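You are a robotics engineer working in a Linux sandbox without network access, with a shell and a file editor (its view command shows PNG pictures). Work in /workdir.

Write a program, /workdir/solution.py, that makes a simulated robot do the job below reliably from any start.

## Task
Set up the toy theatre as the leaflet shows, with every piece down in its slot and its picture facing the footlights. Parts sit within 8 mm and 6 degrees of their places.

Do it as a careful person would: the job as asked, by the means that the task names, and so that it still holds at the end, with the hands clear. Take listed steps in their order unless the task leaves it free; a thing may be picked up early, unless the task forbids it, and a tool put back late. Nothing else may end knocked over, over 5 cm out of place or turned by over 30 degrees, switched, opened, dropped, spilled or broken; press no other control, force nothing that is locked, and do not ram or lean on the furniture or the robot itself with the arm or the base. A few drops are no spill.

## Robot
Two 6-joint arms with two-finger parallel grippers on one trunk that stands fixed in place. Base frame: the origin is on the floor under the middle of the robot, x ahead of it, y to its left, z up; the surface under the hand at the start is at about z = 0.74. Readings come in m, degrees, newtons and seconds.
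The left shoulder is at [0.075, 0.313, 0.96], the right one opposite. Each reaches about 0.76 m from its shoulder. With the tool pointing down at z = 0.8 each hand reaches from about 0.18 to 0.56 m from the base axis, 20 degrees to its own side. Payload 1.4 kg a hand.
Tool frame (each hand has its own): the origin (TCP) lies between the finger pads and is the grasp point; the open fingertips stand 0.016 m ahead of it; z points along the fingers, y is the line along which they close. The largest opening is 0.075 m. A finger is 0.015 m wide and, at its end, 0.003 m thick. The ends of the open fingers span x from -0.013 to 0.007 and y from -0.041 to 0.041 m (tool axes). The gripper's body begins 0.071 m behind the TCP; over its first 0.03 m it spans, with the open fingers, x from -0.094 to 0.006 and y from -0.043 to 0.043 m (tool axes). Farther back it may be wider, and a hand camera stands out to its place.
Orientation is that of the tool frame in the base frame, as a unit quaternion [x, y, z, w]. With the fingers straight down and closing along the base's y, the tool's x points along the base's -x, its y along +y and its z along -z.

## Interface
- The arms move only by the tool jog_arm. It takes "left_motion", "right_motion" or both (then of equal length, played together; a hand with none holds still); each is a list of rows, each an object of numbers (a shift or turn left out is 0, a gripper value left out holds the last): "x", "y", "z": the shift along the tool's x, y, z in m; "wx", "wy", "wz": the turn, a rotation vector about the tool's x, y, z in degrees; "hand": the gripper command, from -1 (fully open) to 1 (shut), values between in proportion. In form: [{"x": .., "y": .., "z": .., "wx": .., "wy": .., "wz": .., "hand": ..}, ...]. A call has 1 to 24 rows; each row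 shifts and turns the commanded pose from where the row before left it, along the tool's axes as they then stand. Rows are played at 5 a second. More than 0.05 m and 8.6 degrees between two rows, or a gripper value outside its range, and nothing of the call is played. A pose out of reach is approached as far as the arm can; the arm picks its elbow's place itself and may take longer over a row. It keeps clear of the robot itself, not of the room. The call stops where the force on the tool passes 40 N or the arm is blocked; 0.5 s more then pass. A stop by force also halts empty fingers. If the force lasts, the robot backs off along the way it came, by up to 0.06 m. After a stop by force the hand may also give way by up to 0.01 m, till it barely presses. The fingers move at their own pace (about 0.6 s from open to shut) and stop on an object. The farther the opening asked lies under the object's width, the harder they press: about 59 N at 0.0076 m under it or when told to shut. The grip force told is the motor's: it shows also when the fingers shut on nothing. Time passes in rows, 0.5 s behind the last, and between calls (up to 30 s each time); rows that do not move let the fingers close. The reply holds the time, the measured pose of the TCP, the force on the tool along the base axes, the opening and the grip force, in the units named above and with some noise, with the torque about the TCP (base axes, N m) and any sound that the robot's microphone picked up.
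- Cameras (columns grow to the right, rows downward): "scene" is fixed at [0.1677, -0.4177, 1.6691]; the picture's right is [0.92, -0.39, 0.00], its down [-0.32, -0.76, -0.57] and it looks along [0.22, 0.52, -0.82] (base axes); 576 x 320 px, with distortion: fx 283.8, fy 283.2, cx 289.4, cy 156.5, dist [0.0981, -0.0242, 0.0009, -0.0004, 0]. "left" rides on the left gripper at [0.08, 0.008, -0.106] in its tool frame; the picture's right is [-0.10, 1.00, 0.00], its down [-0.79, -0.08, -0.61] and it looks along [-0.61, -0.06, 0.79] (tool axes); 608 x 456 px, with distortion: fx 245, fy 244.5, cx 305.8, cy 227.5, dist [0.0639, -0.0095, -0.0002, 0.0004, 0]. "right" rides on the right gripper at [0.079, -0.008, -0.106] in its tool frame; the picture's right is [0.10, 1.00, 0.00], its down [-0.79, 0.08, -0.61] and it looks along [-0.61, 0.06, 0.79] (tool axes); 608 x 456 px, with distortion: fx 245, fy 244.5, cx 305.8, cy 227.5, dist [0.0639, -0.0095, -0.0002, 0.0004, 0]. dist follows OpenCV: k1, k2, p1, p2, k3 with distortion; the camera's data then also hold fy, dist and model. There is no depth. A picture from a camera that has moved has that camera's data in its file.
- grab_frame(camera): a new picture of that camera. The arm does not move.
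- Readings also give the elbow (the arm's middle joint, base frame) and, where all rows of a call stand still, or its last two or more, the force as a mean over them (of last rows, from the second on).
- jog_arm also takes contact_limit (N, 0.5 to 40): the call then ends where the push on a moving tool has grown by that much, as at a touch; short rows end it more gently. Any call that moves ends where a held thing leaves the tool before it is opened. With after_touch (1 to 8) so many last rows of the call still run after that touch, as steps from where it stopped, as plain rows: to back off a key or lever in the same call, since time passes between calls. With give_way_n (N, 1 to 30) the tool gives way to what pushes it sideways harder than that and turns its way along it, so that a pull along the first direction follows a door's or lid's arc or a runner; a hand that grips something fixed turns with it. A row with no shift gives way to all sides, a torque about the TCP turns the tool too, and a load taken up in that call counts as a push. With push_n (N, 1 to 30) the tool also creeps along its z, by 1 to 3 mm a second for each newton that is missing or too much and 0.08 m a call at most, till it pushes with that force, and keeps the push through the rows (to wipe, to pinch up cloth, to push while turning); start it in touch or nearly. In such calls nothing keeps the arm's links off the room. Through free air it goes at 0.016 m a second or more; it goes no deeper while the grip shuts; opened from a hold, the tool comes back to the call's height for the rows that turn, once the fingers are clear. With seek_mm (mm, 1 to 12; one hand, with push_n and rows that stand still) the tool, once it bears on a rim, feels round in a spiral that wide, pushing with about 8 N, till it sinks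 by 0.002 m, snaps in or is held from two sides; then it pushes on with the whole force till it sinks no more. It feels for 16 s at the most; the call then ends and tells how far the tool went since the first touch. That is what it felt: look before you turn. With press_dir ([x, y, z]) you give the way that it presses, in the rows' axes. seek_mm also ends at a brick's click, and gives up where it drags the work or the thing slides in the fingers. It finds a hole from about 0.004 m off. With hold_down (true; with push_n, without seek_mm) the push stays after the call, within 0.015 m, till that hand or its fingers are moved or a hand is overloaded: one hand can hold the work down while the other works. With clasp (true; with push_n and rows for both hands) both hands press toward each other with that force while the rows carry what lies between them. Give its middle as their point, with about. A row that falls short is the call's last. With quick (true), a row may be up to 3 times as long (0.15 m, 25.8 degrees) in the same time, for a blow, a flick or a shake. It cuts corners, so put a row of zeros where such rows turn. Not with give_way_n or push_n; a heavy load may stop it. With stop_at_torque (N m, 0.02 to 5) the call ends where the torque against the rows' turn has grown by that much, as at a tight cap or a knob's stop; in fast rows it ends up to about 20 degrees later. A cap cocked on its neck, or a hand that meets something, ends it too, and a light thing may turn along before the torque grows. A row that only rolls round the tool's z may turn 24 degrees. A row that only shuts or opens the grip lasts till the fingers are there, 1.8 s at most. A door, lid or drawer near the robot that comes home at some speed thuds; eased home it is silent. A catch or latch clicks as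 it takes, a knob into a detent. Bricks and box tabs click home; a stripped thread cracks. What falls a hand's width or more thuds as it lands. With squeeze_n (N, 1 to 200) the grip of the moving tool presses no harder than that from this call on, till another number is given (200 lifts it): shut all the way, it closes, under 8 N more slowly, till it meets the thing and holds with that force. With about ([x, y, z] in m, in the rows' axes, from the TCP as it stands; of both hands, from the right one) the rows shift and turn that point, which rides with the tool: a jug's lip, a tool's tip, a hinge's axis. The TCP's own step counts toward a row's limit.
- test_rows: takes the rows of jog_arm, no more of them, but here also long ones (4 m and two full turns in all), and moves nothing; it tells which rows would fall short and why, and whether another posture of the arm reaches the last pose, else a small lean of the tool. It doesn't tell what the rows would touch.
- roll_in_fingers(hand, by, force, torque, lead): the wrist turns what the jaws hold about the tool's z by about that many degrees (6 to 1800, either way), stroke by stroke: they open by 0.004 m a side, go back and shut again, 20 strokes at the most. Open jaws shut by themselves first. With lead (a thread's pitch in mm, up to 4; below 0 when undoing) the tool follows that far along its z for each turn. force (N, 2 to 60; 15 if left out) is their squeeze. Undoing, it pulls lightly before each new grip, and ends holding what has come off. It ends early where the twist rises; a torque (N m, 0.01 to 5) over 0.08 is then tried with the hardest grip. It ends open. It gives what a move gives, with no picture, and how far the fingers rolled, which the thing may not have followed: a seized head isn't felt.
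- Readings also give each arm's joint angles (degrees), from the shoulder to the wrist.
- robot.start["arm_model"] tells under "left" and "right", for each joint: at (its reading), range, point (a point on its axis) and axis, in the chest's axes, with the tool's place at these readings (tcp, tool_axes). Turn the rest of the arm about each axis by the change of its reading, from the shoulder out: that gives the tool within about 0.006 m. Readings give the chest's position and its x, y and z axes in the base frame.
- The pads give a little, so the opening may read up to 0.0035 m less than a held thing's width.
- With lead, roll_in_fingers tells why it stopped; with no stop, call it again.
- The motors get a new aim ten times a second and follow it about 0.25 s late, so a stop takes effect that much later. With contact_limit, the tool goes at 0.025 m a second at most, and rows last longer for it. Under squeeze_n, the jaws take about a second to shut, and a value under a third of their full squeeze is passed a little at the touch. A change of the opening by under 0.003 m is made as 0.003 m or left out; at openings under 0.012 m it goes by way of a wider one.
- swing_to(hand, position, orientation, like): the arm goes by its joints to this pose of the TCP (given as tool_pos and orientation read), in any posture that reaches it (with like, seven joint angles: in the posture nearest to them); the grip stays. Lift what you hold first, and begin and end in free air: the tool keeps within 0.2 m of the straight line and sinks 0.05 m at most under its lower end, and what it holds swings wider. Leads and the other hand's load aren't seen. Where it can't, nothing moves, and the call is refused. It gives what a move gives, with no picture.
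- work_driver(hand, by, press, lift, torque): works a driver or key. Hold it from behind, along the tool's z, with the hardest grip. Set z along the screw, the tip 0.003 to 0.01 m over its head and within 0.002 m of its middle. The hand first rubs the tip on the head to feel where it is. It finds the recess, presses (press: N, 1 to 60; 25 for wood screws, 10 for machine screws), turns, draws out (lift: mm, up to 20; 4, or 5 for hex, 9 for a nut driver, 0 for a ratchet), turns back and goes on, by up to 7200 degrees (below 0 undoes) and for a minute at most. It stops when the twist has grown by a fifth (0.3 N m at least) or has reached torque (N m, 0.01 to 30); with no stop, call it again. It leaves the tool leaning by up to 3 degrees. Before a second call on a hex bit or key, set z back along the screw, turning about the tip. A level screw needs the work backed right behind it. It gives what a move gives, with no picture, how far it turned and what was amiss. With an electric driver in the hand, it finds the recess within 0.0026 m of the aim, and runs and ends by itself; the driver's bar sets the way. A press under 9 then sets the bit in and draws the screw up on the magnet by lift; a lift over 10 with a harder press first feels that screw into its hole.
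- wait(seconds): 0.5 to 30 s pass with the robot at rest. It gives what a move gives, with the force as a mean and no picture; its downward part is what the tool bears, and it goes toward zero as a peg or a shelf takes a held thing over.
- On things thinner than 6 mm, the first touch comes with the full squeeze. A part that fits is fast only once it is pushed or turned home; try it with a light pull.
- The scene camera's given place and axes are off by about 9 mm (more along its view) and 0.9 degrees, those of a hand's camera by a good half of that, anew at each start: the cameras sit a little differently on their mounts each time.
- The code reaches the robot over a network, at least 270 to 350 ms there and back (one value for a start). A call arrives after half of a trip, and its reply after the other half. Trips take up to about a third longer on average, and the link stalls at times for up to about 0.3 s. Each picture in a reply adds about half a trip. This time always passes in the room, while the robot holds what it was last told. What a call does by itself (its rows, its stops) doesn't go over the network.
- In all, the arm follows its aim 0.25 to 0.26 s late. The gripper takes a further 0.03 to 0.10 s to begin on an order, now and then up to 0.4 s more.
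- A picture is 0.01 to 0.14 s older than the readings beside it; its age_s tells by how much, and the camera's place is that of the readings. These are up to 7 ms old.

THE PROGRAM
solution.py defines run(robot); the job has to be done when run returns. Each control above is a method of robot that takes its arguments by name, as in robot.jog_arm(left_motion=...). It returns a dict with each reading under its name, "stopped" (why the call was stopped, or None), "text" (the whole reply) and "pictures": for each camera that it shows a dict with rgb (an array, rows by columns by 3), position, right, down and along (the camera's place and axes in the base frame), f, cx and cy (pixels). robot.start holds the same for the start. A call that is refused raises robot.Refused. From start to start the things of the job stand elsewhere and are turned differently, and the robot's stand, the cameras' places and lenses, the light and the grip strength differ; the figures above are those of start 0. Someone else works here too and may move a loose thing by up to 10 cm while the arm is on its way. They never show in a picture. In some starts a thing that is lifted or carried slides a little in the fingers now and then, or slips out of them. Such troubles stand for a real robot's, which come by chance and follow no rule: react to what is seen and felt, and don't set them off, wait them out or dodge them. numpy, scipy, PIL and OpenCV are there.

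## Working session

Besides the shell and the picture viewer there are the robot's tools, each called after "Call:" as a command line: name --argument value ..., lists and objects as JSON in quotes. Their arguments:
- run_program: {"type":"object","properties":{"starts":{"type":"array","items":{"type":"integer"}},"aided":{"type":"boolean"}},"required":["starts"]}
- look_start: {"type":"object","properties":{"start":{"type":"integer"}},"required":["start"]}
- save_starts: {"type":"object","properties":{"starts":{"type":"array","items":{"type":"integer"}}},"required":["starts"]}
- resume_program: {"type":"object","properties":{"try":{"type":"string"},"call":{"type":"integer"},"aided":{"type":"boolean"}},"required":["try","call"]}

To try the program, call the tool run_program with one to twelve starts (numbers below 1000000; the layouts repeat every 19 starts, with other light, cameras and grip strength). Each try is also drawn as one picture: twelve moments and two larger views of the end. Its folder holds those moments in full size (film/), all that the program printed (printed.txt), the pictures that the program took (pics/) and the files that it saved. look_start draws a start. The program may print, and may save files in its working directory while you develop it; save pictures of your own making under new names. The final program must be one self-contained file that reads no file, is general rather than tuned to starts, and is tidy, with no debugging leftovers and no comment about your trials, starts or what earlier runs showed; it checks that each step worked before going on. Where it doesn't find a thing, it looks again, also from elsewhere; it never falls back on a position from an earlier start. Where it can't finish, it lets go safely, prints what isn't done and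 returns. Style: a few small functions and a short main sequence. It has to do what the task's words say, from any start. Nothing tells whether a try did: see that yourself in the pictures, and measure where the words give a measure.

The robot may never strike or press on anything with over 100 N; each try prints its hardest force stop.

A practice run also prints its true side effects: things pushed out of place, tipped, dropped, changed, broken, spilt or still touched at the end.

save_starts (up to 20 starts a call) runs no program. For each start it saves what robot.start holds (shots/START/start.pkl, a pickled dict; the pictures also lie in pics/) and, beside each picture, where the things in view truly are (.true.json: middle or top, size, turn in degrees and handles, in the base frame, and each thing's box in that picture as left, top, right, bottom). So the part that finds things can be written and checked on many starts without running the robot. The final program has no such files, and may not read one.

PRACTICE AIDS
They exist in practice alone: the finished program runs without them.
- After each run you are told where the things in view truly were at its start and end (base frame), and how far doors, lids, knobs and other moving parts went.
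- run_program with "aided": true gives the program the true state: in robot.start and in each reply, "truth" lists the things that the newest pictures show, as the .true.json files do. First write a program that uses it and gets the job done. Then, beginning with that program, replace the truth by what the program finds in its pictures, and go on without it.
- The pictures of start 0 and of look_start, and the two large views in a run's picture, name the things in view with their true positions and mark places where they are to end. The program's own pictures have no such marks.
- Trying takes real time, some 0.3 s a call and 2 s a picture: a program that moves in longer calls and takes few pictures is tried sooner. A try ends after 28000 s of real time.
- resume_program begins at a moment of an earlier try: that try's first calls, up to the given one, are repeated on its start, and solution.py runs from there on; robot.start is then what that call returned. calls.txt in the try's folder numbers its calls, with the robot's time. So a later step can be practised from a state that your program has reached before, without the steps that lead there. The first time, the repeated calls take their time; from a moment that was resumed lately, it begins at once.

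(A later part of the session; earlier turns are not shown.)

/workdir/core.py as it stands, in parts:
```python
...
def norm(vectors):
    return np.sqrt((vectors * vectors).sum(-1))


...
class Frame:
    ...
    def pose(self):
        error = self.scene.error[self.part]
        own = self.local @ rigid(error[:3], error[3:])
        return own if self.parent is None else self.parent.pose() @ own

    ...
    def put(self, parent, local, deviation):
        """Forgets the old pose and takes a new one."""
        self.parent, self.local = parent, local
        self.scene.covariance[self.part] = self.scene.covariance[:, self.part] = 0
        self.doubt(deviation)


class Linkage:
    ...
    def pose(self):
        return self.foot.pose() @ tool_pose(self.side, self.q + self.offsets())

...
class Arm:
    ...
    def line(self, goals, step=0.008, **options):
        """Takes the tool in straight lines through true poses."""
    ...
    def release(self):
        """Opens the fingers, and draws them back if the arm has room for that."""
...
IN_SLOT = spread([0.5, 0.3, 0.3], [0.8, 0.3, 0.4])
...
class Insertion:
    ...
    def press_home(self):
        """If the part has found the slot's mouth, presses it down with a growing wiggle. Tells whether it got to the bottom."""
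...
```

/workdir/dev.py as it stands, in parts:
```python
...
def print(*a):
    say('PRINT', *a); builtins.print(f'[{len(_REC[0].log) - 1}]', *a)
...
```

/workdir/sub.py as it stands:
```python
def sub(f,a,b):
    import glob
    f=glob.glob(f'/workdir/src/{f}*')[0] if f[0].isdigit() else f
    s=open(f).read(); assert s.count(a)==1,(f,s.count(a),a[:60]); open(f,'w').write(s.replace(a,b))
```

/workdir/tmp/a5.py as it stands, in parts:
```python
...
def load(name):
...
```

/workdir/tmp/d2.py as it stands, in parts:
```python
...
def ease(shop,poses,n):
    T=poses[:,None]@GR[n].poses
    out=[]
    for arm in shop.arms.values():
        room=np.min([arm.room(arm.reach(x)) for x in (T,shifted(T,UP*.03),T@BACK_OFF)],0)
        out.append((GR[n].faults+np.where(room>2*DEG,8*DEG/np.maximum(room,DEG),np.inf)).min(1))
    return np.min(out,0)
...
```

```bash
cd /workdir && ls runs/026_start63 | head -80 | tr '\n' ' '; ls runs/026_start63/pics | head -5; cat m4.py; cat src/50_motion.py
```

```text
calls.txt dev.txt film film.png log.pkl mem.txt pics printed.txt snaps.pkl solution.py v000_left.jpg v000_right.jpg v000_scene.jpg v002_left.jpg v004_left.jpg v006_left.jpg v009_right.jpg v011_right.jpg v013_right.jpg v016_right.jpg v019_left.jpg v022_right.jpg v024_right.jpg v029_right.jpg v031_right.jpg v033_right.jpg v035_right.jpg v039_left.jpg v040_scene.jpg v042_right.jpg v045_left.jpg v047_left.jpg v053_left.jpg v055_left.jpg v057_left.jpg v059_left.jpg v063_right.jpg v065_left.jpg v069_right.jpg v071_right.jpg v075_right.jpg v077_right.jpg v079_right.jpg v083_right.jpg v087_right.jpg v089_right.jpg v097_left.jpg v100_left.jpg v102_left.jpg v108_left.jpg v110_right.jpg v112_left.jpg v114_right.jpg v116_right.jpg v118_right.jpg v120_right.jpg v124_right.jpg v128_left.jpg v130_left.jpg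 v136_left.jpg v138_right.jpg v140_left.jpg v142_right.jpg v144_right.jpg v148_right.jpg v153_left.jpg v155_left.jpg v162_left.jpg v165_right.jpg v167_left.jpg v169_right.jpg v171_right.jpg v175_right.jpg v179_left.jpg v181_left.jpg v187_left.jpg v189_right.jpg v191_left.jpg v193_right.jpg v195_right.jpg 000_left.json
000_left.png
000_right.json
000_right.png
000_scene.json
import sys,cv2,numpy as np
fs=sys.argv[2:]; ims=[cv2.imread(f) for f in fs]
h=max(i.shape[0] for i in ims); w=max(i.shape[1] for i in ims)
cols=2 if len(ims)<=4 else 3
sc=min(1,1800/(cols*w))
out=np.zeros((int(h*sc)*((len(ims)+cols-1)//cols),int(w*sc)*cols,3),np.uint8)
for k,(f,i) in enumerate(zip(fs,ims)):
    i=cv2.resize(i,(int(i.shape[1]*sc),int(i.shape[0]*sc)),interpolation=cv2.INTER_AREA); cv2.putText(i,f.split('/')[-1],(5,16),0,.55,(0,255,255),1)
    y,x=k//cols*int(h*sc),k%cols*int(w*sc); out[y:y+i.shape[0],x:x+i.shape[1]]=i
cv2.imwrite(sys.argv[1],out)

# ---------------------------------------------------------------- moving an arm

AJAR = 0.017
BACK_OFF = rigid((0, 0, -0.035))


class Trouble(Exception):
    """A step didn't go as planned."""


class NoWay(Trouble):
    """An arm has no free way to where it should go."""


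class Servo:
    """Each joint rests short of its command by a bias and a friction band; both are learnt from move to move."""

    def __init__(self):
        self.values = np.c_[np.zeros(6), [0.3, 0.8, 0.4, 0.3, 0.4, 0.5]] * DEG
        self.covariance = np.tile(np.diag([0.4, 0.07]) ** 2, (6, 1, 1)) * DEG ** 2

    def lead(self, ways):
        return self.values[:, 0] + self.values[:, 1] * ways

    def doubt(self, deviation):
        self.covariance[:, 0, 0] += deviation ** 2

    def learn(self, ways, short, scatter):
        slopes = np.c_[np.ones(6), ways]
        gain = np.einsum('jab,jb->ja', self.covariance, slopes)
        total = (gain * slopes).sum(1) + (scatter + 0.5 * (1 - np.abs(ways)) * self.values[:, 1]) ** 2
        self.values = self.values + gain * ((short - self.lead(ways)) / total)[:, None]
        self.covariance = self.covariance - gain[:, :, None] * gain[:, None] / total[:, None, None]


class Arm:
    def __init__(self, robot, scene, side):
        self.robot, self.scene, self.side = robot, scene, side
        self.link = Linkage(scene, side, read_posture(side, robot.start))
        self.camera = Frame(scene, self.link, camera_mount(side), spread(np.array([3, 3, 8]), 0.3))
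        self.servo, self.aim = Servo(), self.link.q
        self.reading, self.load, self.setbacks, self.calibrated = robot.start, None, 0, False

    @property
    def q(self):
        return self.link.q

    @property
    def gap(self):
        return self.reading[self.side + '_finger_gap']

    def grip(self):
        """The tool's pose in the axes of its load, and the load's width."""
        return inverse(self.load.local), self.gap + MM

    def pose(self, q=None):
        """True tool poses at read postures."""
        return self.link.foot.pose() @ tool_pose(self.side, (self.q if q is None else q) + self.link.offsets())

    def reach(self, poses):
        """Read postures for true tool poses."""
        return joint_angles(self.side, inverse(self.link.foot.pose()) @ poses) - self.link.offsets()

    def room(self, q):
        return np.minimum(joint_room(q), joint_room(q + self.link.offsets()))

    def balls(self, q=None, gap=None, link_room=0):
        centres, radii = arm_balls(self.side, (self.q if q is None else q) + self.link.offsets(), self.gap if gap is None else gap)
        radii[-LINK_BALLS:] += link_room
        return carried(self.link.foot.pose(), centres), radii

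    def jog(self, rows, may_stop=False, **options):
        try:
            self.reading = self.robot.jog_arm(**{self.side + '_motion': rows}, **options)
        except self.robot.Refused as refusal:
            raise Trouble(f'a move was refused: {refusal}')
        self.link.went_to(read_posture(self.side, self.reading))
        if self.reading['stopped'] or 'out of reach' in self.reading['text']:
            self.lose_aim()
            if not may_stop and self.reading['stopped']:
                raise Trouble(f'the {self.side} arm was stopped: {self.reading["stopped"]}')
            if not may_stop:
                raise NoWay(f'the {self.side} arm fell short of its aim')

    def lose_aim(self):
        self.aim = self.q
        self.servo.doubt(0.5 * DEG)

    def follow(self, postures, free=True, **options):
        """Goes through the postures, one a row. Joints are led by what their friction holds back."""
        postures = np.vstack([self.q, postures])
        ways, aims = np.zeros(6), [self.aim]
        for before, after in zip(postures, postures[1:]):
            ways = np.clip(ways + (after - before) / (0.1 * DEG), -1, 1)
            aims.append(np.clip(after + self.servo.lead(ways), JOINT_LOW + 0.3 * DEG, JOINT_HIGH - 0.3 * DEG))
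        rows = [row for a, b in zip(aims, aims[1:]) for row in self.rows(a, b)]
        for first in range(0, len(rows), 24):
            self.jog(rows[first:first + 24], **options)
        self.aim = aims[-1]
        self.servo.doubt(0.05 * DEG)
        if free:
            self.servo.learn(ways, self.aim - self.q, 0.25 * DEG + 0.25 * min(norm(postures[-1] - postures[-2]), DEG))

    def rows(self, a, b):
        step = twist_between(tool_pose(self.side, a), tool_pose(self.side, b))
        if norm(step[:3]) > 0.049 or norm(step[3:]) > 8.4 * DEG:
            return self.rows(a, (a + b) / 2) + self.rows((a + b) / 2, b)
        return [dict(zip(('x', 'y', 'z', 'wx', 'wy', 'wz'), map(float, [*step[:3], *step[3:] / DEG])))]

    def line(self, goals, step=0.008, **options):
        """Takes the tool in straight lines through true poses."""
        poses = [self.pose()]
        for goal in np.reshape(goals, (-1, 4, 4)):
            start, way = poses[-1], twist_between(poses[-1], goal)
            count = int(max(norm(way[:3]), 0.15 * norm(way[3:])) / step) + 1
            poses += [start @ rigid(way[:3] * t, way[3:] * t) for t in np.arange(1, count + 1) / count]
        postures = self.reach(np.array(poses[1:]))
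        if joint_room(postures).min() < min(-1 * DEG, joint_room(self.q)):
            raise Trouble(f'a short move is beyond the {self.side} arm')
        self.follow(postures, **options)

    def set_gap(self, gap):
        self.jog([{'hand': float(1 - 2 * min(gap / OPEN, 1))}], may_stop=True)

    def release(self):
        """Opens the fingers, and draws them back if the arm has room for that."""
        self.load = None
        self.set_gap(self.gap + MM + AJAR)
        self.servo.doubt(0.15 * DEG)
        if self.room(self.reach(self.pose() @ BACK_OFF)) > 0:
            self.line(self.pose() @ BACK_OFF, 0.006)
```

```bash
cd /workdir && R=runs/026_start63 && python3 m4.py tmp/m.png $R/v114_right.jpg $R/v118_right.jpg $R/v120_right.jpg $R/v124_right.jpg && python3 - <<'E'
import pickle
L=pickle.load(open('runs/026_start63/log.pkl','rb'))
print(type(L),len(L))
for e in L[112:126]:
    if isinstance(e,dict): print({k:(v if k not in('rows',) else len(v)) for k,v in e.items() if k in('name','stopped')}, list(e.keys())[:10])
    else: print(type(e), len(e), [type(x) for x in e])
E
```

```text
<class 'list'> 408
<class 'tuple'> 3 [<class 'str'>, <class 'dict'>, <class 'dict'>]
<class 'tuple'> 3 [<class 'str'>, <class 'dict'>, <class 'dict'>]
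<class 'tuple'> 3 [<class 'str'>, <class 'dict'>, <class 'dict'>]
<class 'tuple'> 3 [<class 'str'>, <class 'dict'>, <class 'dict'>]
<class 'tuple'> 3 [<class 'str'>, <class 'dict'>, <class 'dict'>]
<class 'tuple'> 3 [<class 'str'>, <class 'dict'>, <class 'dict'>]
<class 'tuple'> 3 [<class 'str'>, <class 'dict'>, <class 'dict'>]
<class 'tuple'> 3 [<class 'str'>, <class 'dict'>, <class 'dict'>]
<class 'tuple'> 3 [<class 'str'>, <class 'dict'>, <class 'dict'>]
<class 'tuple'> 3 [<class 'str'>, <class 'dict'>, <class 'dict'>]
<class 'tuple'> 3 [<class 'str'>, <class 'dict'>, <class 'dict'>]
<class 'tuple'> 3 [<class 'str'>, <class 'dict'>, <class 'dict'>]
<class 'tuple'> 3 [<class 'str'>, <class 'dict'>, <class 'dict'>]
<class 'tuple'> 3 [<class 'str'>, <class 'dict'>, <class 'dict'>]
```

View /workdir/tmp/m.png

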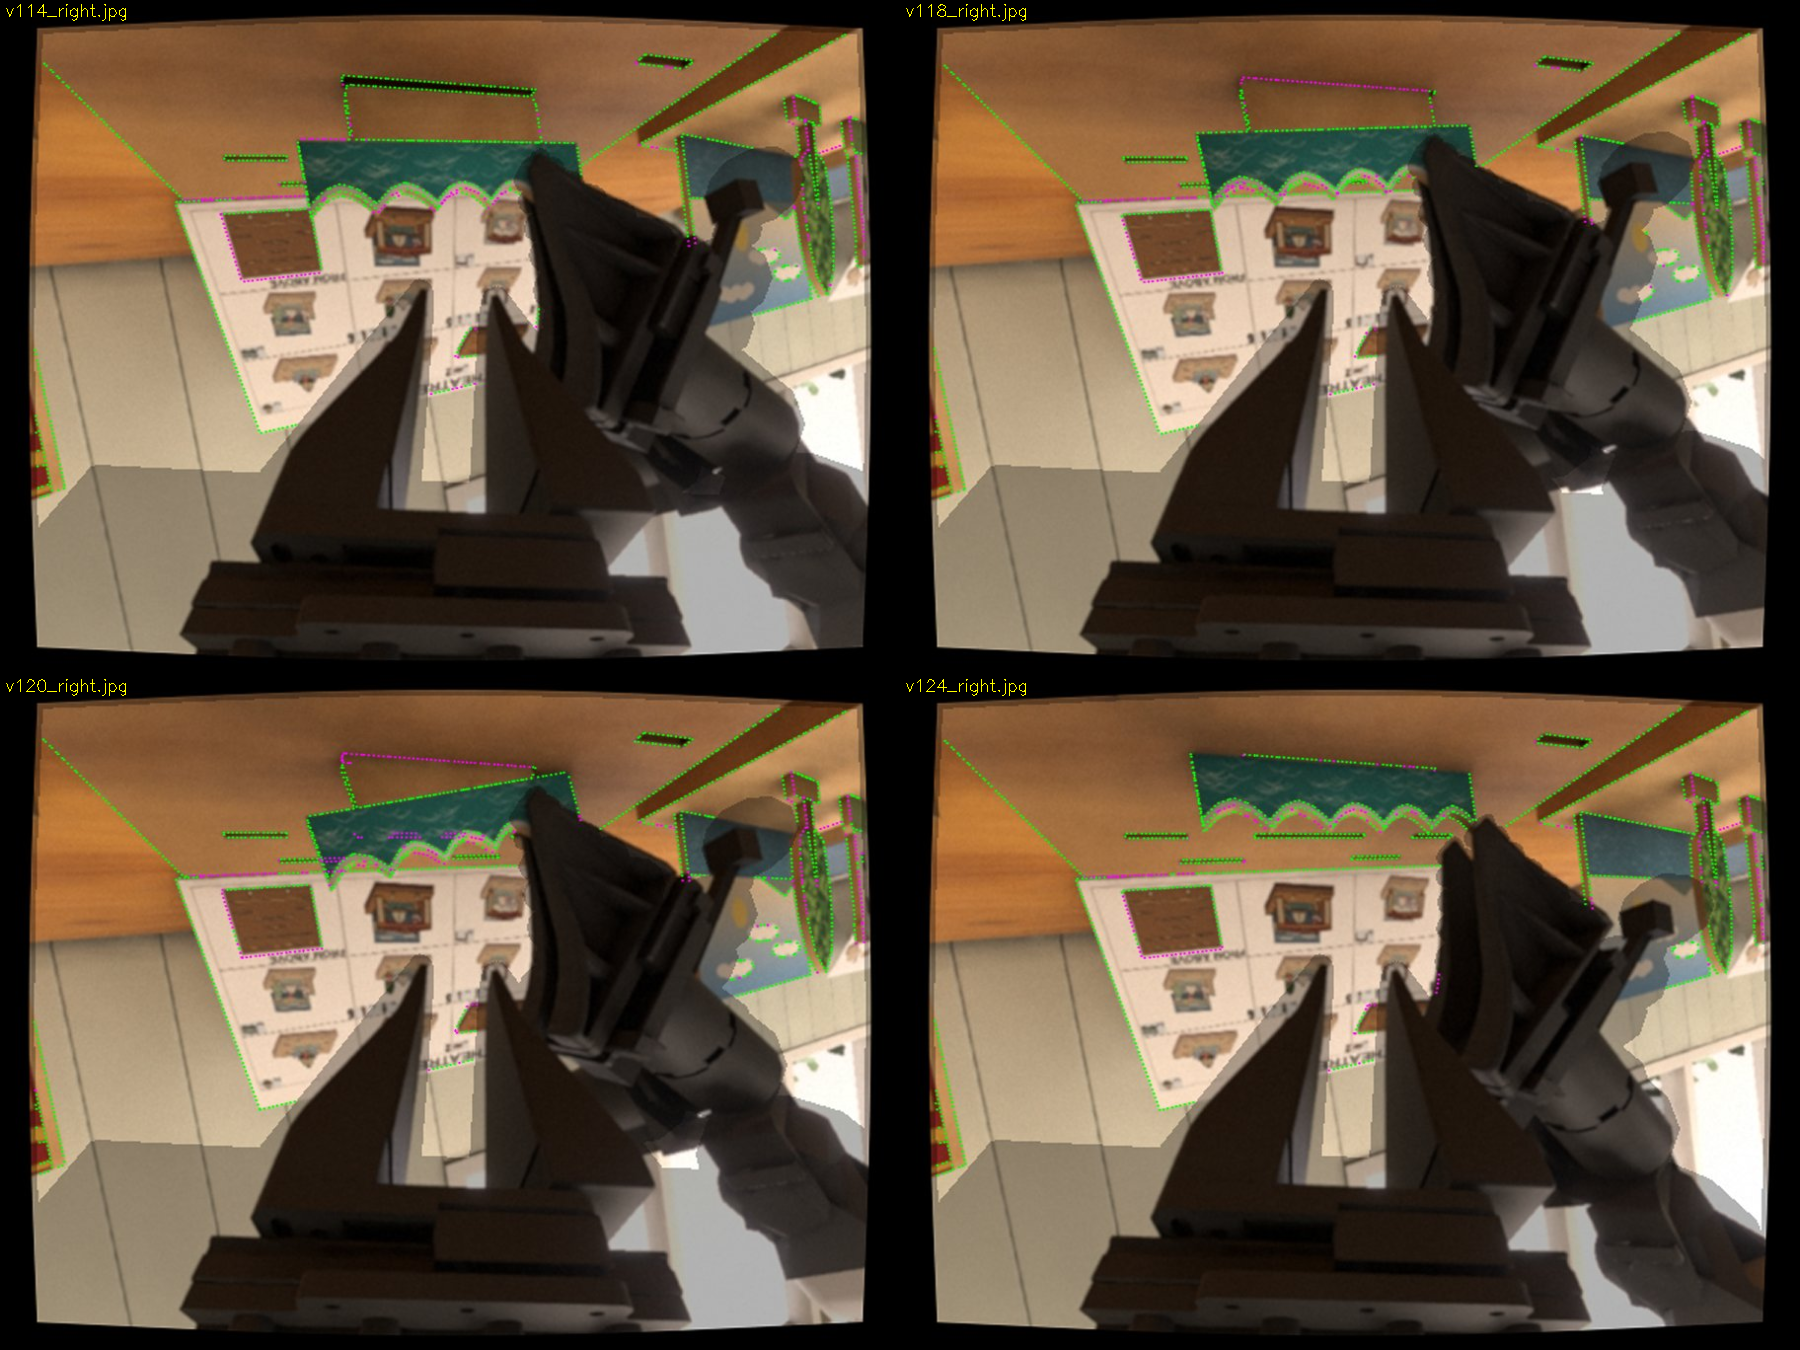

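```bash
cd /workdir && python3 - <<'E'
import pickle,glob,re
import numpy as np
L=pickle.load(open('runs/026_start63/log.pkl','rb'))
for i in range(115,125):
    n,a,r=L[i]
    print(i,n,{k:(len(v) if isinstance(v,list) else v) for k,v in a.items()}, r.get('left_tool_pos'), r.get('left_force'), r.get('left_finger_gap'), r.get('stopped'))
# how far does the tool jump on opening, over all releases
J=[]
for d in sorted(glob.glob('runs/02[236]_start*')):
    try: L=pickle.load(open(d+'/log.pkl','rb'))
    except Exception as e: continue
    last={}
    for i,(n,a,r) in enumerate(L):
        for s in('left','right'):
            if n=='jog_arm' and s+'_motion' in a and len(a[s+'_motion'])==1 and 'hand' in a[s+'_motion'][0] and s in last and last[s][1]<0.02 and r[s+'_finger_gap']>last[s][1]+0.008:
                J.append((np.linalg.norm(np.array(r[s+'_tool_pos'])-last[s][0])*1000,(r[s+'_tool_pos'][2]-last[s][0][2])*1000,d,i))
            if s+'_tool_pos' in r: last[s]=(np.array(r[s+'_tool_pos']),r[s+'_finger_gap'])
J.sort(reverse=True)
print(len(J),np.percentile([j[0] for j in J],[50,75,90,97,99]).round(1))
for j in J[:12]: print(round(j[0],1),round(j[1],1),j[2:])
E
```

```text
115 jog_arm {'left_motion': 5} [0.397, 0.0437, 0.8177] [-1.4, 1.6, 4.6] 0.0043 None
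116 grab_frame {'camera': 'right'} None None None None
117 jog_arm {'left_motion': 12} [0.3981, 0.0446, 0.8143] [-2.1, 5.7, 9.8] 0.0043 None
118 grab_frame {'camera': 'right'} None None None None
119 jog_arm {'left_motion': 12} [0.3973, 0.0481, 0.8033] [-3.3, 7.8, 10.1] 0.0043 None
120 grab_frame {'camera': 'right'} None None None None
121 jog_arm {'left_motion': 15} [0.3967, 0.0494, 0.8056] [-6.0, 9.4, 12.7] 0.0043 None
122 jog_arm {'left_motion': 1} [0.399, 0.044, 0.798] [-0.2, 0.8, -0.2] 0.0223 stopped in row 1 (left hand): the force on the tool passed its limit at 40 N (the readings are from after the stop); the commanded pose is now the measured one
123 jog_arm {'left_motion': 6} [0.3977, 0.0682, 0.8243] [-0.2, -0.9, -0.4] 0.0223 None
124 grab_frame {'camera': 'right'} None None None None
319 [1.1 2.  3.2 5.3 7.1]
9.6 -7.6 ('runs/026_start63', 122)
7.6 7.1 ('runs/022_start45', 521)
7.2 6.2 ('runs/023_start48', 442)
7.2 7.2 ('runs/022_start45', 473)
6.8 5.7 ('runs/022_start58', 342)
6.6 6.6 ('runs/026_start63', 352)
6.4 6.1 ('runs/022_start44', 350)
5.5 -5.4 ('runs/023_start53', 144)
5.4 4.6 ('runs/026_start67', 424)
5.3 -4.9 ('runs/023_start53', 170)
5.3 3.8 ('runs/023_start53', 345)
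5.2 2.2 ('runs/023_start54', 291)
```

```bash
cd /workdir && awk -F'[][ ]' '$2>=30 && $2<=125' runs/026_start67/dev.txt | grep -v "off_pl\|  line" | cut -c1-200; echo; tail -12 runs/026_start67/dev.txt | cut -c1-250
```

```text
[31 86s] look left stage:0.92 right h:0.78 first f:0.96  grip[ 0.2 -0.1 -0.2 -0.2  0.3 -0. ] seat[-10.   37.5  -5.9   0.9  70.6  -0.2]
[33 89s] look left stage:0.95 right h:0.79 first f:0.92  grip[ 0.2 -0.1 -0.4 -0.3  0.5  0. ] seat[-0.7 25.   1.6 -0.3 69.6  0.5]
[35 91s] look left stage:0.94 right h:0.80 leaflet:0.29 first f:0.92  grip[ 0.3 -0.1 -0.7 -0.3  0.4 -0. ] seat[ 0.7 17.6  1.2 -0.3 69.9  0.3]
[37 94s] look left stage:0.97 right h:0.81 leaflet:0.00 first f:0.96  grip[ 0.5 -0.1 -0.9 -0.3  0.4 -0. ] seat[ 0.5  4.1  0.1 -0.1 70.  -0.2]
[40 101s] CHECK_SLOT  first footlight stage [  60. -100.    0.]
[41 101s] look right right h:0.96 leaflet:1.00 
[42 101s] look scene left ho:0.96 right h:0.91 stage:0.90 leaflet:0.89 
[44 107s] look left right h:0.88 stage:0.99 left ho:0.92 tree:0.42 leaflet:0.84 
[44 107s]   first_grip  second footlight -> (4.86 right 5) cpu 0.3
[44 107s] TAKE  second footlight
[44 107s]   first_grip  second footlight -> (4.86 right 5) cpu 0.3
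[44 107s]   grip [-2. 20.  0.] z [ 0.17 -0.98  0.  ] y [0. 0. 1.]
[44 107s] GRASP  right second footlight 5 [0. 0. 0.]
[48 118s] look right right h:0.91 second :0.34 leaflet:0.77 
[48 118s] PRINT second footlight: the second footlight is not seen where it was
[48 118s] FIND_LAMP  second footlight
[50 122s] look right right h:0.92 leaflet:0.75 
[50 122s]   search_lamp  second footlight  -> True cpu 3.4
[50 122s]   first_grip  second footlight -> (5.43 right 9) cpu 0.3
[50 122s] TAKE  second footlight
[50 122s]   first_grip  second footlight -> (5.43 right 9) cpu 0.3
[50 122s]   grip [ 8. 18.  0.] z [-0.71 -0.71  0.  ] y [0. 0. 1.]
[50 122s] GRASP  right second footlight 9 [0. 0. 0.]
[54 138s] look right right h:0.90 stage:0.90 second :0.87 leaflet:0.70 
[56 140s] look right right h:0.89 stage:0.88 first f:0.60 second :0.90 leaflet:0.66 
[58 145s]   got [-2.5  6.2 10.5 70.8 -0.1 70.6] gap 0.0165
[58 145s] HOLD right second footlight [-1. 12.  6.]
[60 149s] HAND_OVER  right second footlight 48
[65 174s] look left stage:0.98 right h:0.87 left ho:0.97 leaflet:0.91  grip[ 0.  0.  0.  0.  0. -0.]
[65 174s]   grip [ -6. -18.   0.] z [0.64 0.77 0.  ] y [0. 0. 1.]
[65 174s] GRASP  left second footlight 48 [0. 0. 0.]
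[68 181s] look left stage:1.00 left ho:1.00 right h:0.86  grip[ 0.  0.  0.  0.  0. -0.]
[70 183s] look left stage:0.99 left ho:1.00 right h:0.86  grip[ 0.  0.  0.  0.  0. -0.]
[76 194s] look left stage:0.99 left ho:0.96 leaflet:0.99  grip[ 0.  0.  0.  0.  0. -0.]
[76 194s] PRINT second footlight: the fingers missed the second footlight
[77 196s] HAND_OVER  right second footlight 46
[81 213s] look left right h:0.93 lightho:0.63 stage:1.00 leaflet:1.00  grip[ 0.  0.  0.  0.  0. -0.]
[81 213s]   grip [ -9. -15.   0.] z [0.87 0.5  0.  ] y [0. 0. 1.]
[81 213s] GRASP  left second footlight 46 [0. 0. 0.]
[84 220s] look left right h:0.97 stage:0.99 leaflet:1.00 second :0.87  grip[ 0.3  0.  -0.2  0.  -0.  -0. ]
[86 222s] look left right h:0.97 stage:0.98 leaflet:1.00 second :0.71  grip[ 0.4  0.   0.1  0.1 -0.2 -0.1]
[88 226s]   got [ -8.1   1.5  15.  147.2   0.   85. ] gap 0.0053
[88 226s] HOLD left second footlight [  8. -15.   1.]
[90 229s] HAND_OVER  left second footlight 36
[94 245s] look right left ho:0.89 stage:0.99 right h:0.98 leaflet:1.00 second :0.92  grip[-0.2  0.3 -1.3  0.5  2.  -0.9]
[94 245s]   grip [ 2. 31.  0.] z [-0.17 -0.98  0.  ] y [0. 0. 1.]
[94 245s] GRASP  right second footlight 36 [0. 0. 0.]
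[98 255s] look right left ho:0.93 stage:1.00 second :0.86  grip[ 1.1  0.2 -1.9  0.3  3.1 -0.6]
[100 257s] look right left ho:0.94 stage:0.99 second :0.90  grip[ 1.4  0.2 -1.7  0.3  3.1 -0.6]
[102 262s]   got [ -1.8  -0.8   2.  -15.8  -0.2 -88.6] gap 0.012
[102 262s] HOLD right second footlight [ 0. 29. -1.]
[104 265s] INSERT  right second footlight stage [ -60. -100.    0.]
[106 271s] look right right h:0.90 stage:0.97 leaflet:1.00 second :0.79  grip[-1.5  0.  -0.7  0.1  0.4 -0. ] seat[  0.2  39.6   1.   -0.3 139.9   0.6]
[108 273s] look right right h:0.89 stage:0.97 leaflet:1.00 second :0.89  grip[-1.6  0.1 -0.8  0.2  0.5 -0. ] seat[ -0.3  25.4  -0.2   0.1 140.    0.3]
[110 276s] look right right h:0.89 stage:0.96 leaflet:1.00 second :0.90  grip[-1.7  0.2 -1.   0.4  0.7 -0.1] seat[  0.4  18.8  -0.2   0.  140.    0.5]
[112 278s] look right right h:0.86 stage:0.97 leaflet:1.00 second :0.88  grip[-1.6  0.3 -1.2  0.5  0.9 -0.1] seat[ -0.    4.   -0.5  -0.3 139.7   0.3]
[115 286s] CHECK_SLOT  second footlight stage [ -60. -100.    0.]
[116 286s] look left stage:1.00 right h:0.92 cliff:0.00 left ho:0.99 leaflet:0.92 
[116 286s]   better_place  left holder   -> ([445. 424. 772.] left blue wave 57) cpu 7.7
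[116 286s] SLIDE  left holder [445. 424. 772.] left blue wave 57
[116 286s]   grip [48. 32.  0.] z [-0.64 -0.77  0.  ] y [-0. -0. -1.]
[116 286s] GRASP  left blue wave 57
[121 312s] look left left ho:0.89 stage:0.96 
[123 315s] look left left ho:0.90 
[125 319s]   got [ 1.1  0.   0.7  0.  -0.   0. ] gap 0.004

[465 1135s] look right stage:0.91 sky:0.61 right h:1.00 leaflet:0.82 arch:0.96  grip[-0.5 -0.1 -0.2 -0.1  0.4 -0. ] seat[-0.3 10.9 -0.6  0.2 -0.2 -0.1]
[465 1135s]   off_place arch [ -0. -71.  11.] [  0. -72.   0.] -> ([-0.4  0.7] 0.011) cpu 0.0
[466 1140s]   line left miss [-0.1  1.2  0. ] [-0.1 -0.1 -0. ] F [-1.9, 0.6, 3.3]
[466 1140s]   off_place arch [ -0. -70.  -1.] [  0. -72.   0.] -> ([-0.3  1.8] -0.000806) cpu 0.0
[468 1143s]   line left miss [ 0.7 -0.4  3.6] [ 0.1 -0.4 -1. ] F [1.4, -1.5, -0.5]
[468 1143s] CHECK_SLOT  arch stage [  0. -72.   0.]
[469 1143s] look right stage:0.92 castle:0.64 sky:0.36 right h:1.00 leaflet:0.83 
[469 1143s]   off_place arch [ -0. -71.  -1.] [  0. -72.   0.] -> ([-0.2  0.4] -0.000601) cpu 0.0
[472 1152s] look left stage:0.88 left ho:1.00 right h:1.00 leaflet:0.80 
[476 1166s] look right stage:0.91 cliff:0.63 leaflet:0.55 
[477 1173s] FINISH  
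[479 1177s] PRINT The theatre is set up.
```

View /workdir/runs/026_start67/film.png

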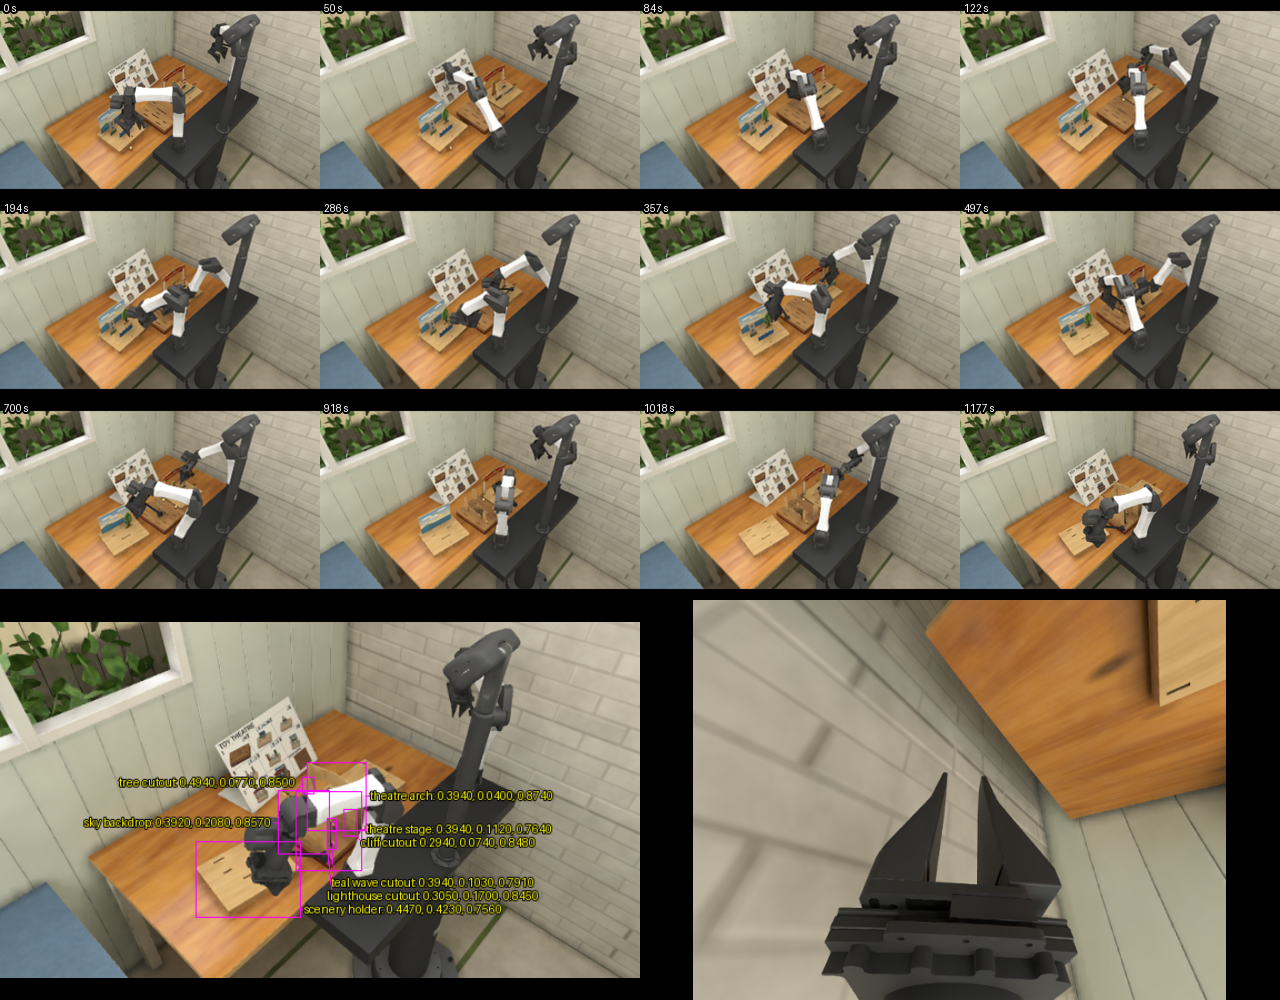

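```bash
cd /workdir && R=runs/026_start67 && python3 m4.py tmp/m.png $R/v116_left.jpg $R/v469_right.jpg $R/v472_left.jpg $R/v476_right.jpg; awk -F'[][ ]' '$2>=255 && $2<=345' runs/026_start64/dev.txt | grep -v "off_pl\|  line" | cut -c1-220; grep -n "SLIDE" runs/026_start6*/dev.txt
```

```text
[255 615s] look left right h:0.95 stage:0.95 leaflet:0.98 lightho:0.81  grip[ 0.7  0.   0.9 -0.2  0.8  0.1] seat[ 1.3 52.2 11.7 -0.9 -0.4  0.7]
[257 618s] look right right h:0.86 stage:0.85 leaflet:0.95  grip[ 0.7  0.   1.  -0.2  0.8  0.1] seat[ 1.9 34.8  1.2 -0.1  0.2  0.4]
[259 620s] look left right h:0.92 stage:0.95 leaflet:0.86 lightho:0.77  grip[ 1.1  0.1  1.1 -0.2  0.8  0.1] seat[ 0.1 26.9  0.6  0.2 -0.1  0. ]
[261 624s] look left right h:0.94 stage:0.95 leaflet:0.90 lightho:0.82  grip[ 1.2  0.1  1.3 -0.2  0.8  0.1] seat[-0.  11.9 -0.   0.2  0.4 -0.1]
[264 632s] CHECK_SLOT  lighthouse right holder [-71. -30.   0.]
[265 632s] look right right h:0.81 lightho:0.56 stage:0.84 leaflet:0.90 
[267 635s] look left right h:0.96 stage:0.88 castle:0.63 leaflet:0.93 
[267 635s] TAKE  lighthouse
[267 635s]   first_grip  lighthouse -> (4.09 right 132) cpu 0.1
[267 635s]   grip [  0. 116.   0.] z [-0.5  -0.87  0.  ] y [-0. -0. -1.]
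[267 635s] GRASP  right lighthouse 132 [0. 0. 0.]
[272 652s] look right right h:0.92 lightho:0.58 stage:0.96 leaflet:1.00 
[274 655s] look right right h:0.92 lightho:0.64 stage:0.95 
[276 659s]   got [1.2 0.  1.2 0.  0.4 0. ] gap 0.0044
[276 659s] HOLD right lighthouse [ -2. 116.   0.]
[277 662s] INSERT  right lighthouse stage [-88.  60.   0.]
[280 675s] look right stage:0.89 left ho:0.76 sky:0.50 leaflet:0.64  grip[ 0.  0.  0.  0. -0.  0.] seat[-18.1  50.6   4.3   6.    4.4  -1. ]
[283 684s] look left stage:0.88 left ho:0.97 leaflet:0.30 lightho:0.91 LOST leaflet grip[ 0.2  0.  -4.7 -0.1  0.1 -0.1] seat[-20.6  45.2   3.5   5.1   4.5  -0.8]
[283 684s] PRINT lighthouse: the lighthouse has shifted in the fingers
[284 687s] INSERT  right lighthouse right holder [-71. -30.   0.]
[287 700s] look right right h:0.94 stage:0.88 LOST leaflet grip[ 0.3  0.1 -4.6 -0.1  0.1 -0.1] seat[ 2.  52.5 12.9 -1.9 -0.8  1.1]
[289 704s] look left right h:0.96 stage:0.94 leaflet:0.97 lightho:0.95  grip[ 1.6  0.1 -5.  -0.2 -0.2 -0.1] seat[ 2.4 51.5 13.  -2.  -0.8  0.7]
[291 707s] look right right h:0.92 stage:1.00  grip[ 1.7  0.1 -5.  -0.2 -0.2 -0.1] seat[ 0.1 33.1  0.9  0.3 -0.  -0. ]
[293 710s] look left right h:0.96 stage:0.95 leaflet:0.99 lightho:0.93  grip[ 2.3  0.1 -4.8 -0.2 -0.  -0.1] seat[ 1.5 29.5  0.5 -0.  -0.1  0.2]
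[295 713s] look left right h:0.95 stage:0.94 leaflet:0.98 lightho:0.91  grip[ 2.6  0.1 -4.6 -0.2 -0.  -0. ] seat[-0.  10.7 -0.2  0.3  0.2 -0.2]
[298 721s] CHECK_SLOT  lighthouse right holder [-71. -30.   0.]
[299 721s] look left right h:0.95 stage:0.95 leaflet:1.00 
[299 721s] TAKE  lighthouse
[299 721s]   first_grip  lighthouse -> (4.81 right 132) cpu 0.1
[299 721s]   grip [  0. 116.   0.] z [-0.5  -0.87  0.  ] y [-0. -0. -1.]
[299 721s] GRASP  right lighthouse 132 [0. 0. 0.]
[302 725s] look right right h:0.93 lightho:0.51 stage:0.95 leaflet:1.00 
[304 728s] look right right h:0.95 lightho:0.63 stage:0.97 
[306 733s]   got [-0.2  0.   1.   0.   0.2  0. ] gap 0.0044
[306 733s] HOLD right lighthouse [ -0. 115.   0.]
[307 736s] INSERT  right lighthouse stage [-88.  60.   0.]
[310 748s] look right left ho:0.83 stage:0.89 leaflet:0.64  grip[ 0.  0.  0.  0. -0.  0.] seat[-16.7  65.8   1.    4.1  -0.9  -3.9]
[313 759s] look left stage:0.77 leaflet:0.57 lightho:0.86  grip[-1.2  0.  -1.  -0.2 -0.9 -0.1] seat[-20.5  65.4   0.5   3.4  -0.6  -4.4]
[313 759s] PRINT lighthouse: the lighthouse has shifted in the fingers
[314 761s] INSERT  right lighthouse right holder [-71. -30.   0.]
[317 773s] look right right h:0.91 stage:0.98  grip[-1.1  0.1 -0.8 -0.2 -0.9 -0.1] seat[ 1.6 47.7  6.3 -0.7 -1.2  1.3]
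[320 783s] look left right h:0.97 stage:0.86 leaflet:0.79 lightho:0.92  grip[-0.3  0.1 -1.7 -0.2 -3.1 -0.1] seat[-2.5 46.6  6.2 -0.8 -1.2 -0.8]
[322 786s] look right right h:0.94 stage:1.00  grip[-0.3  0.1 -1.6 -0.2 -3.1 -0.1] seat[ 0.9 35.6  0.7  0.1 -0.3  0.1]
[324 788s] look left right h:0.96 stage:0.89 leaflet:0.89 lightho:0.91  grip[-0.1  0.1 -1.1 -0.2 -2.9 -0.1] seat[ 1.2 26.2  0.2  0.2 -0.   0.2]
[326 791s] look left right h:0.96 stage:0.90 leaflet:0.98 lightho:0.89  grip[-0.2  0.1 -1.1 -0.2 -2.7 -0.1] seat[ 1.1 11.2  0.1  0.4  0.   0.2]
[329 799s] CHECK_SLOT  lighthouse right holder [-71. -30.   0.]
[330 799s] look left right h:0.96 stage:0.92 leaflet:1.00 
[330 799s] TAKE  lighthouse
[330 799s]   first_grip  lighthouse -> (5.91 right 109) cpu 0.1
[330 799s]   grip [  4. 128.   0.] z [-0.64 -0.77  0.  ] y [-0. -0. -1.]
[330 799s] GRASP  right lighthouse 109 [0. 0. 0.]
[333 804s] look right right h:0.93 lightho:0.48 stage:0.90 leaflet:1.00 
[335 806s] look right right h:0.96 lightho:0.58 stage:0.91 leaflet:1.00 
[337 811s]   got [ 1.9  0.  -1.8  0.   0.4  0. ] gap 0.004
[337 811s] HOLD right lighthouse [  4. 131.   0.]
[338 814s] INSERT  right lighthouse stage [-88.  60.   0.]
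[343 833s] look right left ho:0.87 stage:0.73 leaflet:0.65  grip[ 0.  0.  0.  0. -0.  0.] seat[-25.9  55.1   2.5   4.4   4.5  -2.9]
runs/026_start62/dev.txt:64:[44 109s] SLIDE  left holder [353. 343. 772.] left blue wave 445
runs/026_start63/dev.txt:87:[65 145s] SLIDE  right holder [ 436. -360.  772.] right ship 345
runs/026_start64/dev.txt:166:[132 286s] SLIDE  stage [501. -65. 788.] right blue wave 6
runs/026_start64/dev.txt:183:[150 339s] SLIDE  left holder [463. 287. 772.] right tree 75
runs/026_start67/dev.txt:131:[116 286s] SLIDE  left holder [445. 424. 772.] left blue wave 57
```

View /workdir/tmp/m.png

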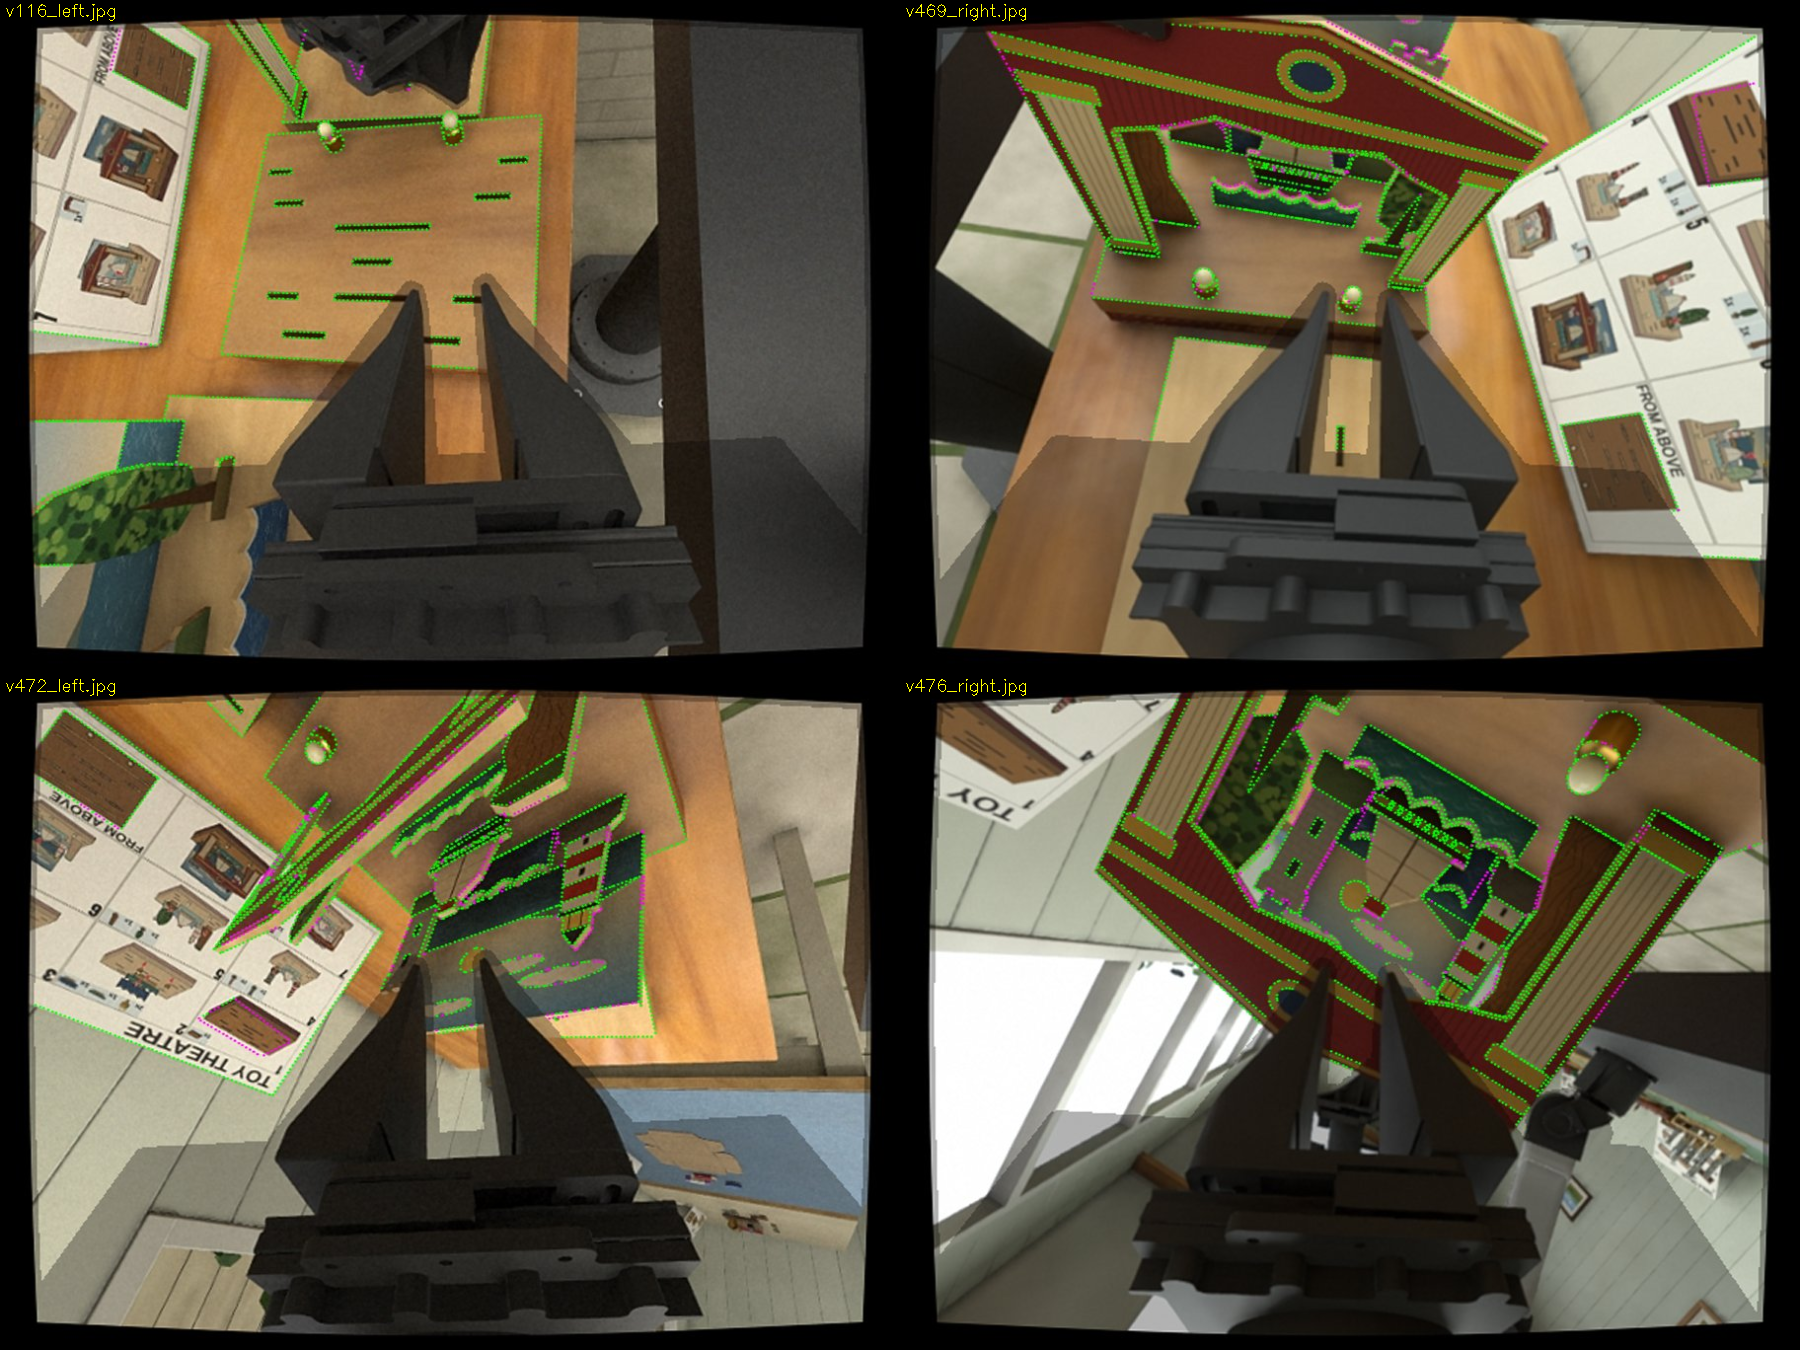

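```bash
cd /workdir && python3 - <<'E'
from sub import sub
sub('50','''    def set_gap(self, gap):''','''    def ease(self):
        """Takes the command back to where the tool is, so that it stops pressing."""
        self.line(self.pose(), free=False)

    def set_gap(self, gap):''')
sub('90','''        if insertion.press_home():
            arm.load.put(board, place, IN_SLOT)
''','''        if insertion.press_home():
            arm.ease()
            arm.load.put(board, place, IN_SLOT)
''')
sub('90','''        arm.line(arm.pose(), free=False)
        arm.release()
''','''        arm.ease()
        arm.release()
''')
E
cat src/00_head.py src/99_main.py
```

```text
"""Sets up the toy theatre: finds the boards, then seats every part in the order of the leaflet.

Lengths are in metres and angles in radians; only the drawings of the things are in millimetres.
"""
from contextlib import contextmanager, suppress
from functools import cached_property
from itertools import permutations, product
from types import SimpleNamespace

import cv2
import numpy as np
from scipy.spatial.distance import cdist
from scipy.spatial.transform import Rotation

MM = 0.001
DEG = np.pi / 180
UP = np.array([0.0, 0.0, 1.0])
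RNG = np.random.default_rng(1)


# ---------------------------------------------------------------- poses

def rigid(shift=(0, 0, 0), turn=(0, 0, 0)):
    pose = np.eye(4)
    pose[:3, :3] = cv2.Rodrigues(np.array(turn, float))[0]
    pose[:3, 3] = shift
    return pose


def inverse(pose):
    return np.linalg.inv(pose)


def carried(pose, points):
    return points @ pose[:3, :3].T + pose[:3, 3]


def twist_between(a, b):
    """Shift and turn from pose a to pose b, in the axes of a."""
    step = inverse(a) @ b
    return np.r_[step[:3, 3], Rotation.from_matrix(step[:3, :3]).as_rotvec()]


def adjoint(pose):
    """Takes a twist in the axes of the pose to the outer axes."""
    out = np.zeros((6, 6))
    out[:3, :3] = out[3:, 3:] = pose[:3, :3]
    out[:3, 3:] = np.cross(pose[:3, 3], pose[:3, :3].T).T
    return out


def carried_twists(twists, point):
    """How a point moves with each of the twists (columns)."""
    return twists[:3] + np.cross(twists[3:].T, point).T


def norm(vectors):
    return np.sqrt((vectors * vectors).sum(-1))


def unit(vectors):
    return vectors / np.maximum(norm(vectors), 1e-12)[..., None]


def spread(shift_mm, turn_deg):
    """Standard deviations of a twist."""
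    return np.r_[np.ones(3) * MM * shift_mm, np.ones(3) * DEG * turn_deg]


def sliding(shift_mm, turn_deg):
    """The same for a thing that stays level."""
    return spread([shift_mm, shift_mm, 0], [0, 0, turn_deg])



# ---------------------------------------------------------------- the job

def share_out_sockets(shop, lamps):
    """Gives each footlight the socket that makes the two easiest to seat."""
    def effort(places):
        for lamp, place in zip(lamps, places):
            lamp.seat = standing(*place)
        return sum(min(first_grip(shop, lamp)[0], 100) for lamp in lamps)

    effort(min(permutations(LAMP_SEATS), key=effort))


def advance(shop, parts, left):
    """Takes the next step with the first of the parts that are left. Tells whether that part is now seated."""
    part = left[0]
    for name in BOARDS:
        if name in shop.things:
            shop.things[name].may_have_slid(0.7, 0.2)
    find_boards(shop)
    for missing in parts:
        if missing.name not in shop.things:
            (find_lamp if missing.is_lamp else find_cutout)(shop, missing)
            any(sits_in(shop, missing, *slot) for slot in free_slots(shop, missing))
    arm = shop.holding(shop.things[part.name])
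    if arm:
        return carry_on(shop, arm, part)
    if sits_in(shop, part, shop.things['stage'], part.seat):
        check_slot(shop, part, shop.things['stage'], part.seat)
        return True
    if left[:2] == parts[:2]:
        share_out_sockets(shop, parts[:2])
    if shop.things[part.name].parent and not part.is_lamp:
        bring_within_reach(shop, parts, left)
    elif np.isinf(first_grip(shop, part)[0]):
        bring_within_reach(shop, parts, [part])
    take(shop, part)
    return False


def install(shop, parts, left):
    """Works on the first of the parts that are left until it is seated. Tells whether that came about."""
    for _ in range(30):
        try:
            if advance(shop, parts, left):
                return True
        except Trouble as trouble:
            print(f'{left[0].name}: {trouble}')
            recover(shop, trouble)
    return False


def work_through(shop, parts, left):
    """Seats parts in their order for as long as that goes. Returns those that are left."""
    while left and install(shop, parts, left):
        left = left[1:]
    return left


def doubtful(shop, parts):
    """Looks over the whole theatre from the footlights' side. Returns the parts that don't show where they were seated."""
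    things, views = [shop.things[part.name] for part in parts], []
    middles = np.array([carried(thing.pose(), thing.shape.middle) for thing in things])
    for arm in shop.free_arms():
        with suppress(Trouble):
            views.append(shop.watch([arm], middles, unit(things[-1].pose()[:3, 2] + UP), 0.3))
            shop.rest(arm)
    shares = [max((view.shares[thing] for view in views if thing in view.shares), default=1) for thing in things]
    return [part for part, share in zip(parts, shares) if share < 0.4]


def finish(shop, left):
    """Lays down what a hand still holds, and takes both hands away."""
    for arm in shop.arms.values():
        try:
            if arm.load:
                put_aside(shop, arm, left[0])
            shop.rest(arm, swings=(65, 45, 25))
        except Trouble as trouble:
            print(f'The {arm.side} hand could not be cleared: {trouble}')


def run(robot):
    shop = Workshop(robot)
    parts = [Part(name, place) for name, place in zip(LAMPS, LAMP_SEATS)] + [Part(name, piece.seat) for name, piece in CUTOUTS.items()]
    for camera in ('scene', 'left', 'right'):
        shop.look(camera, robot.start['pictures'][camera])
    with suppress(Trouble):
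        survey(shop)
    left = work_through(shop, parts, parts) or work_through(shop, parts, doubtful(shop, parts))
    finish(shop, left)
    print('Not done: ' + ', '.join(part.name for part in left) if left else 'The theatre is set up.')
```

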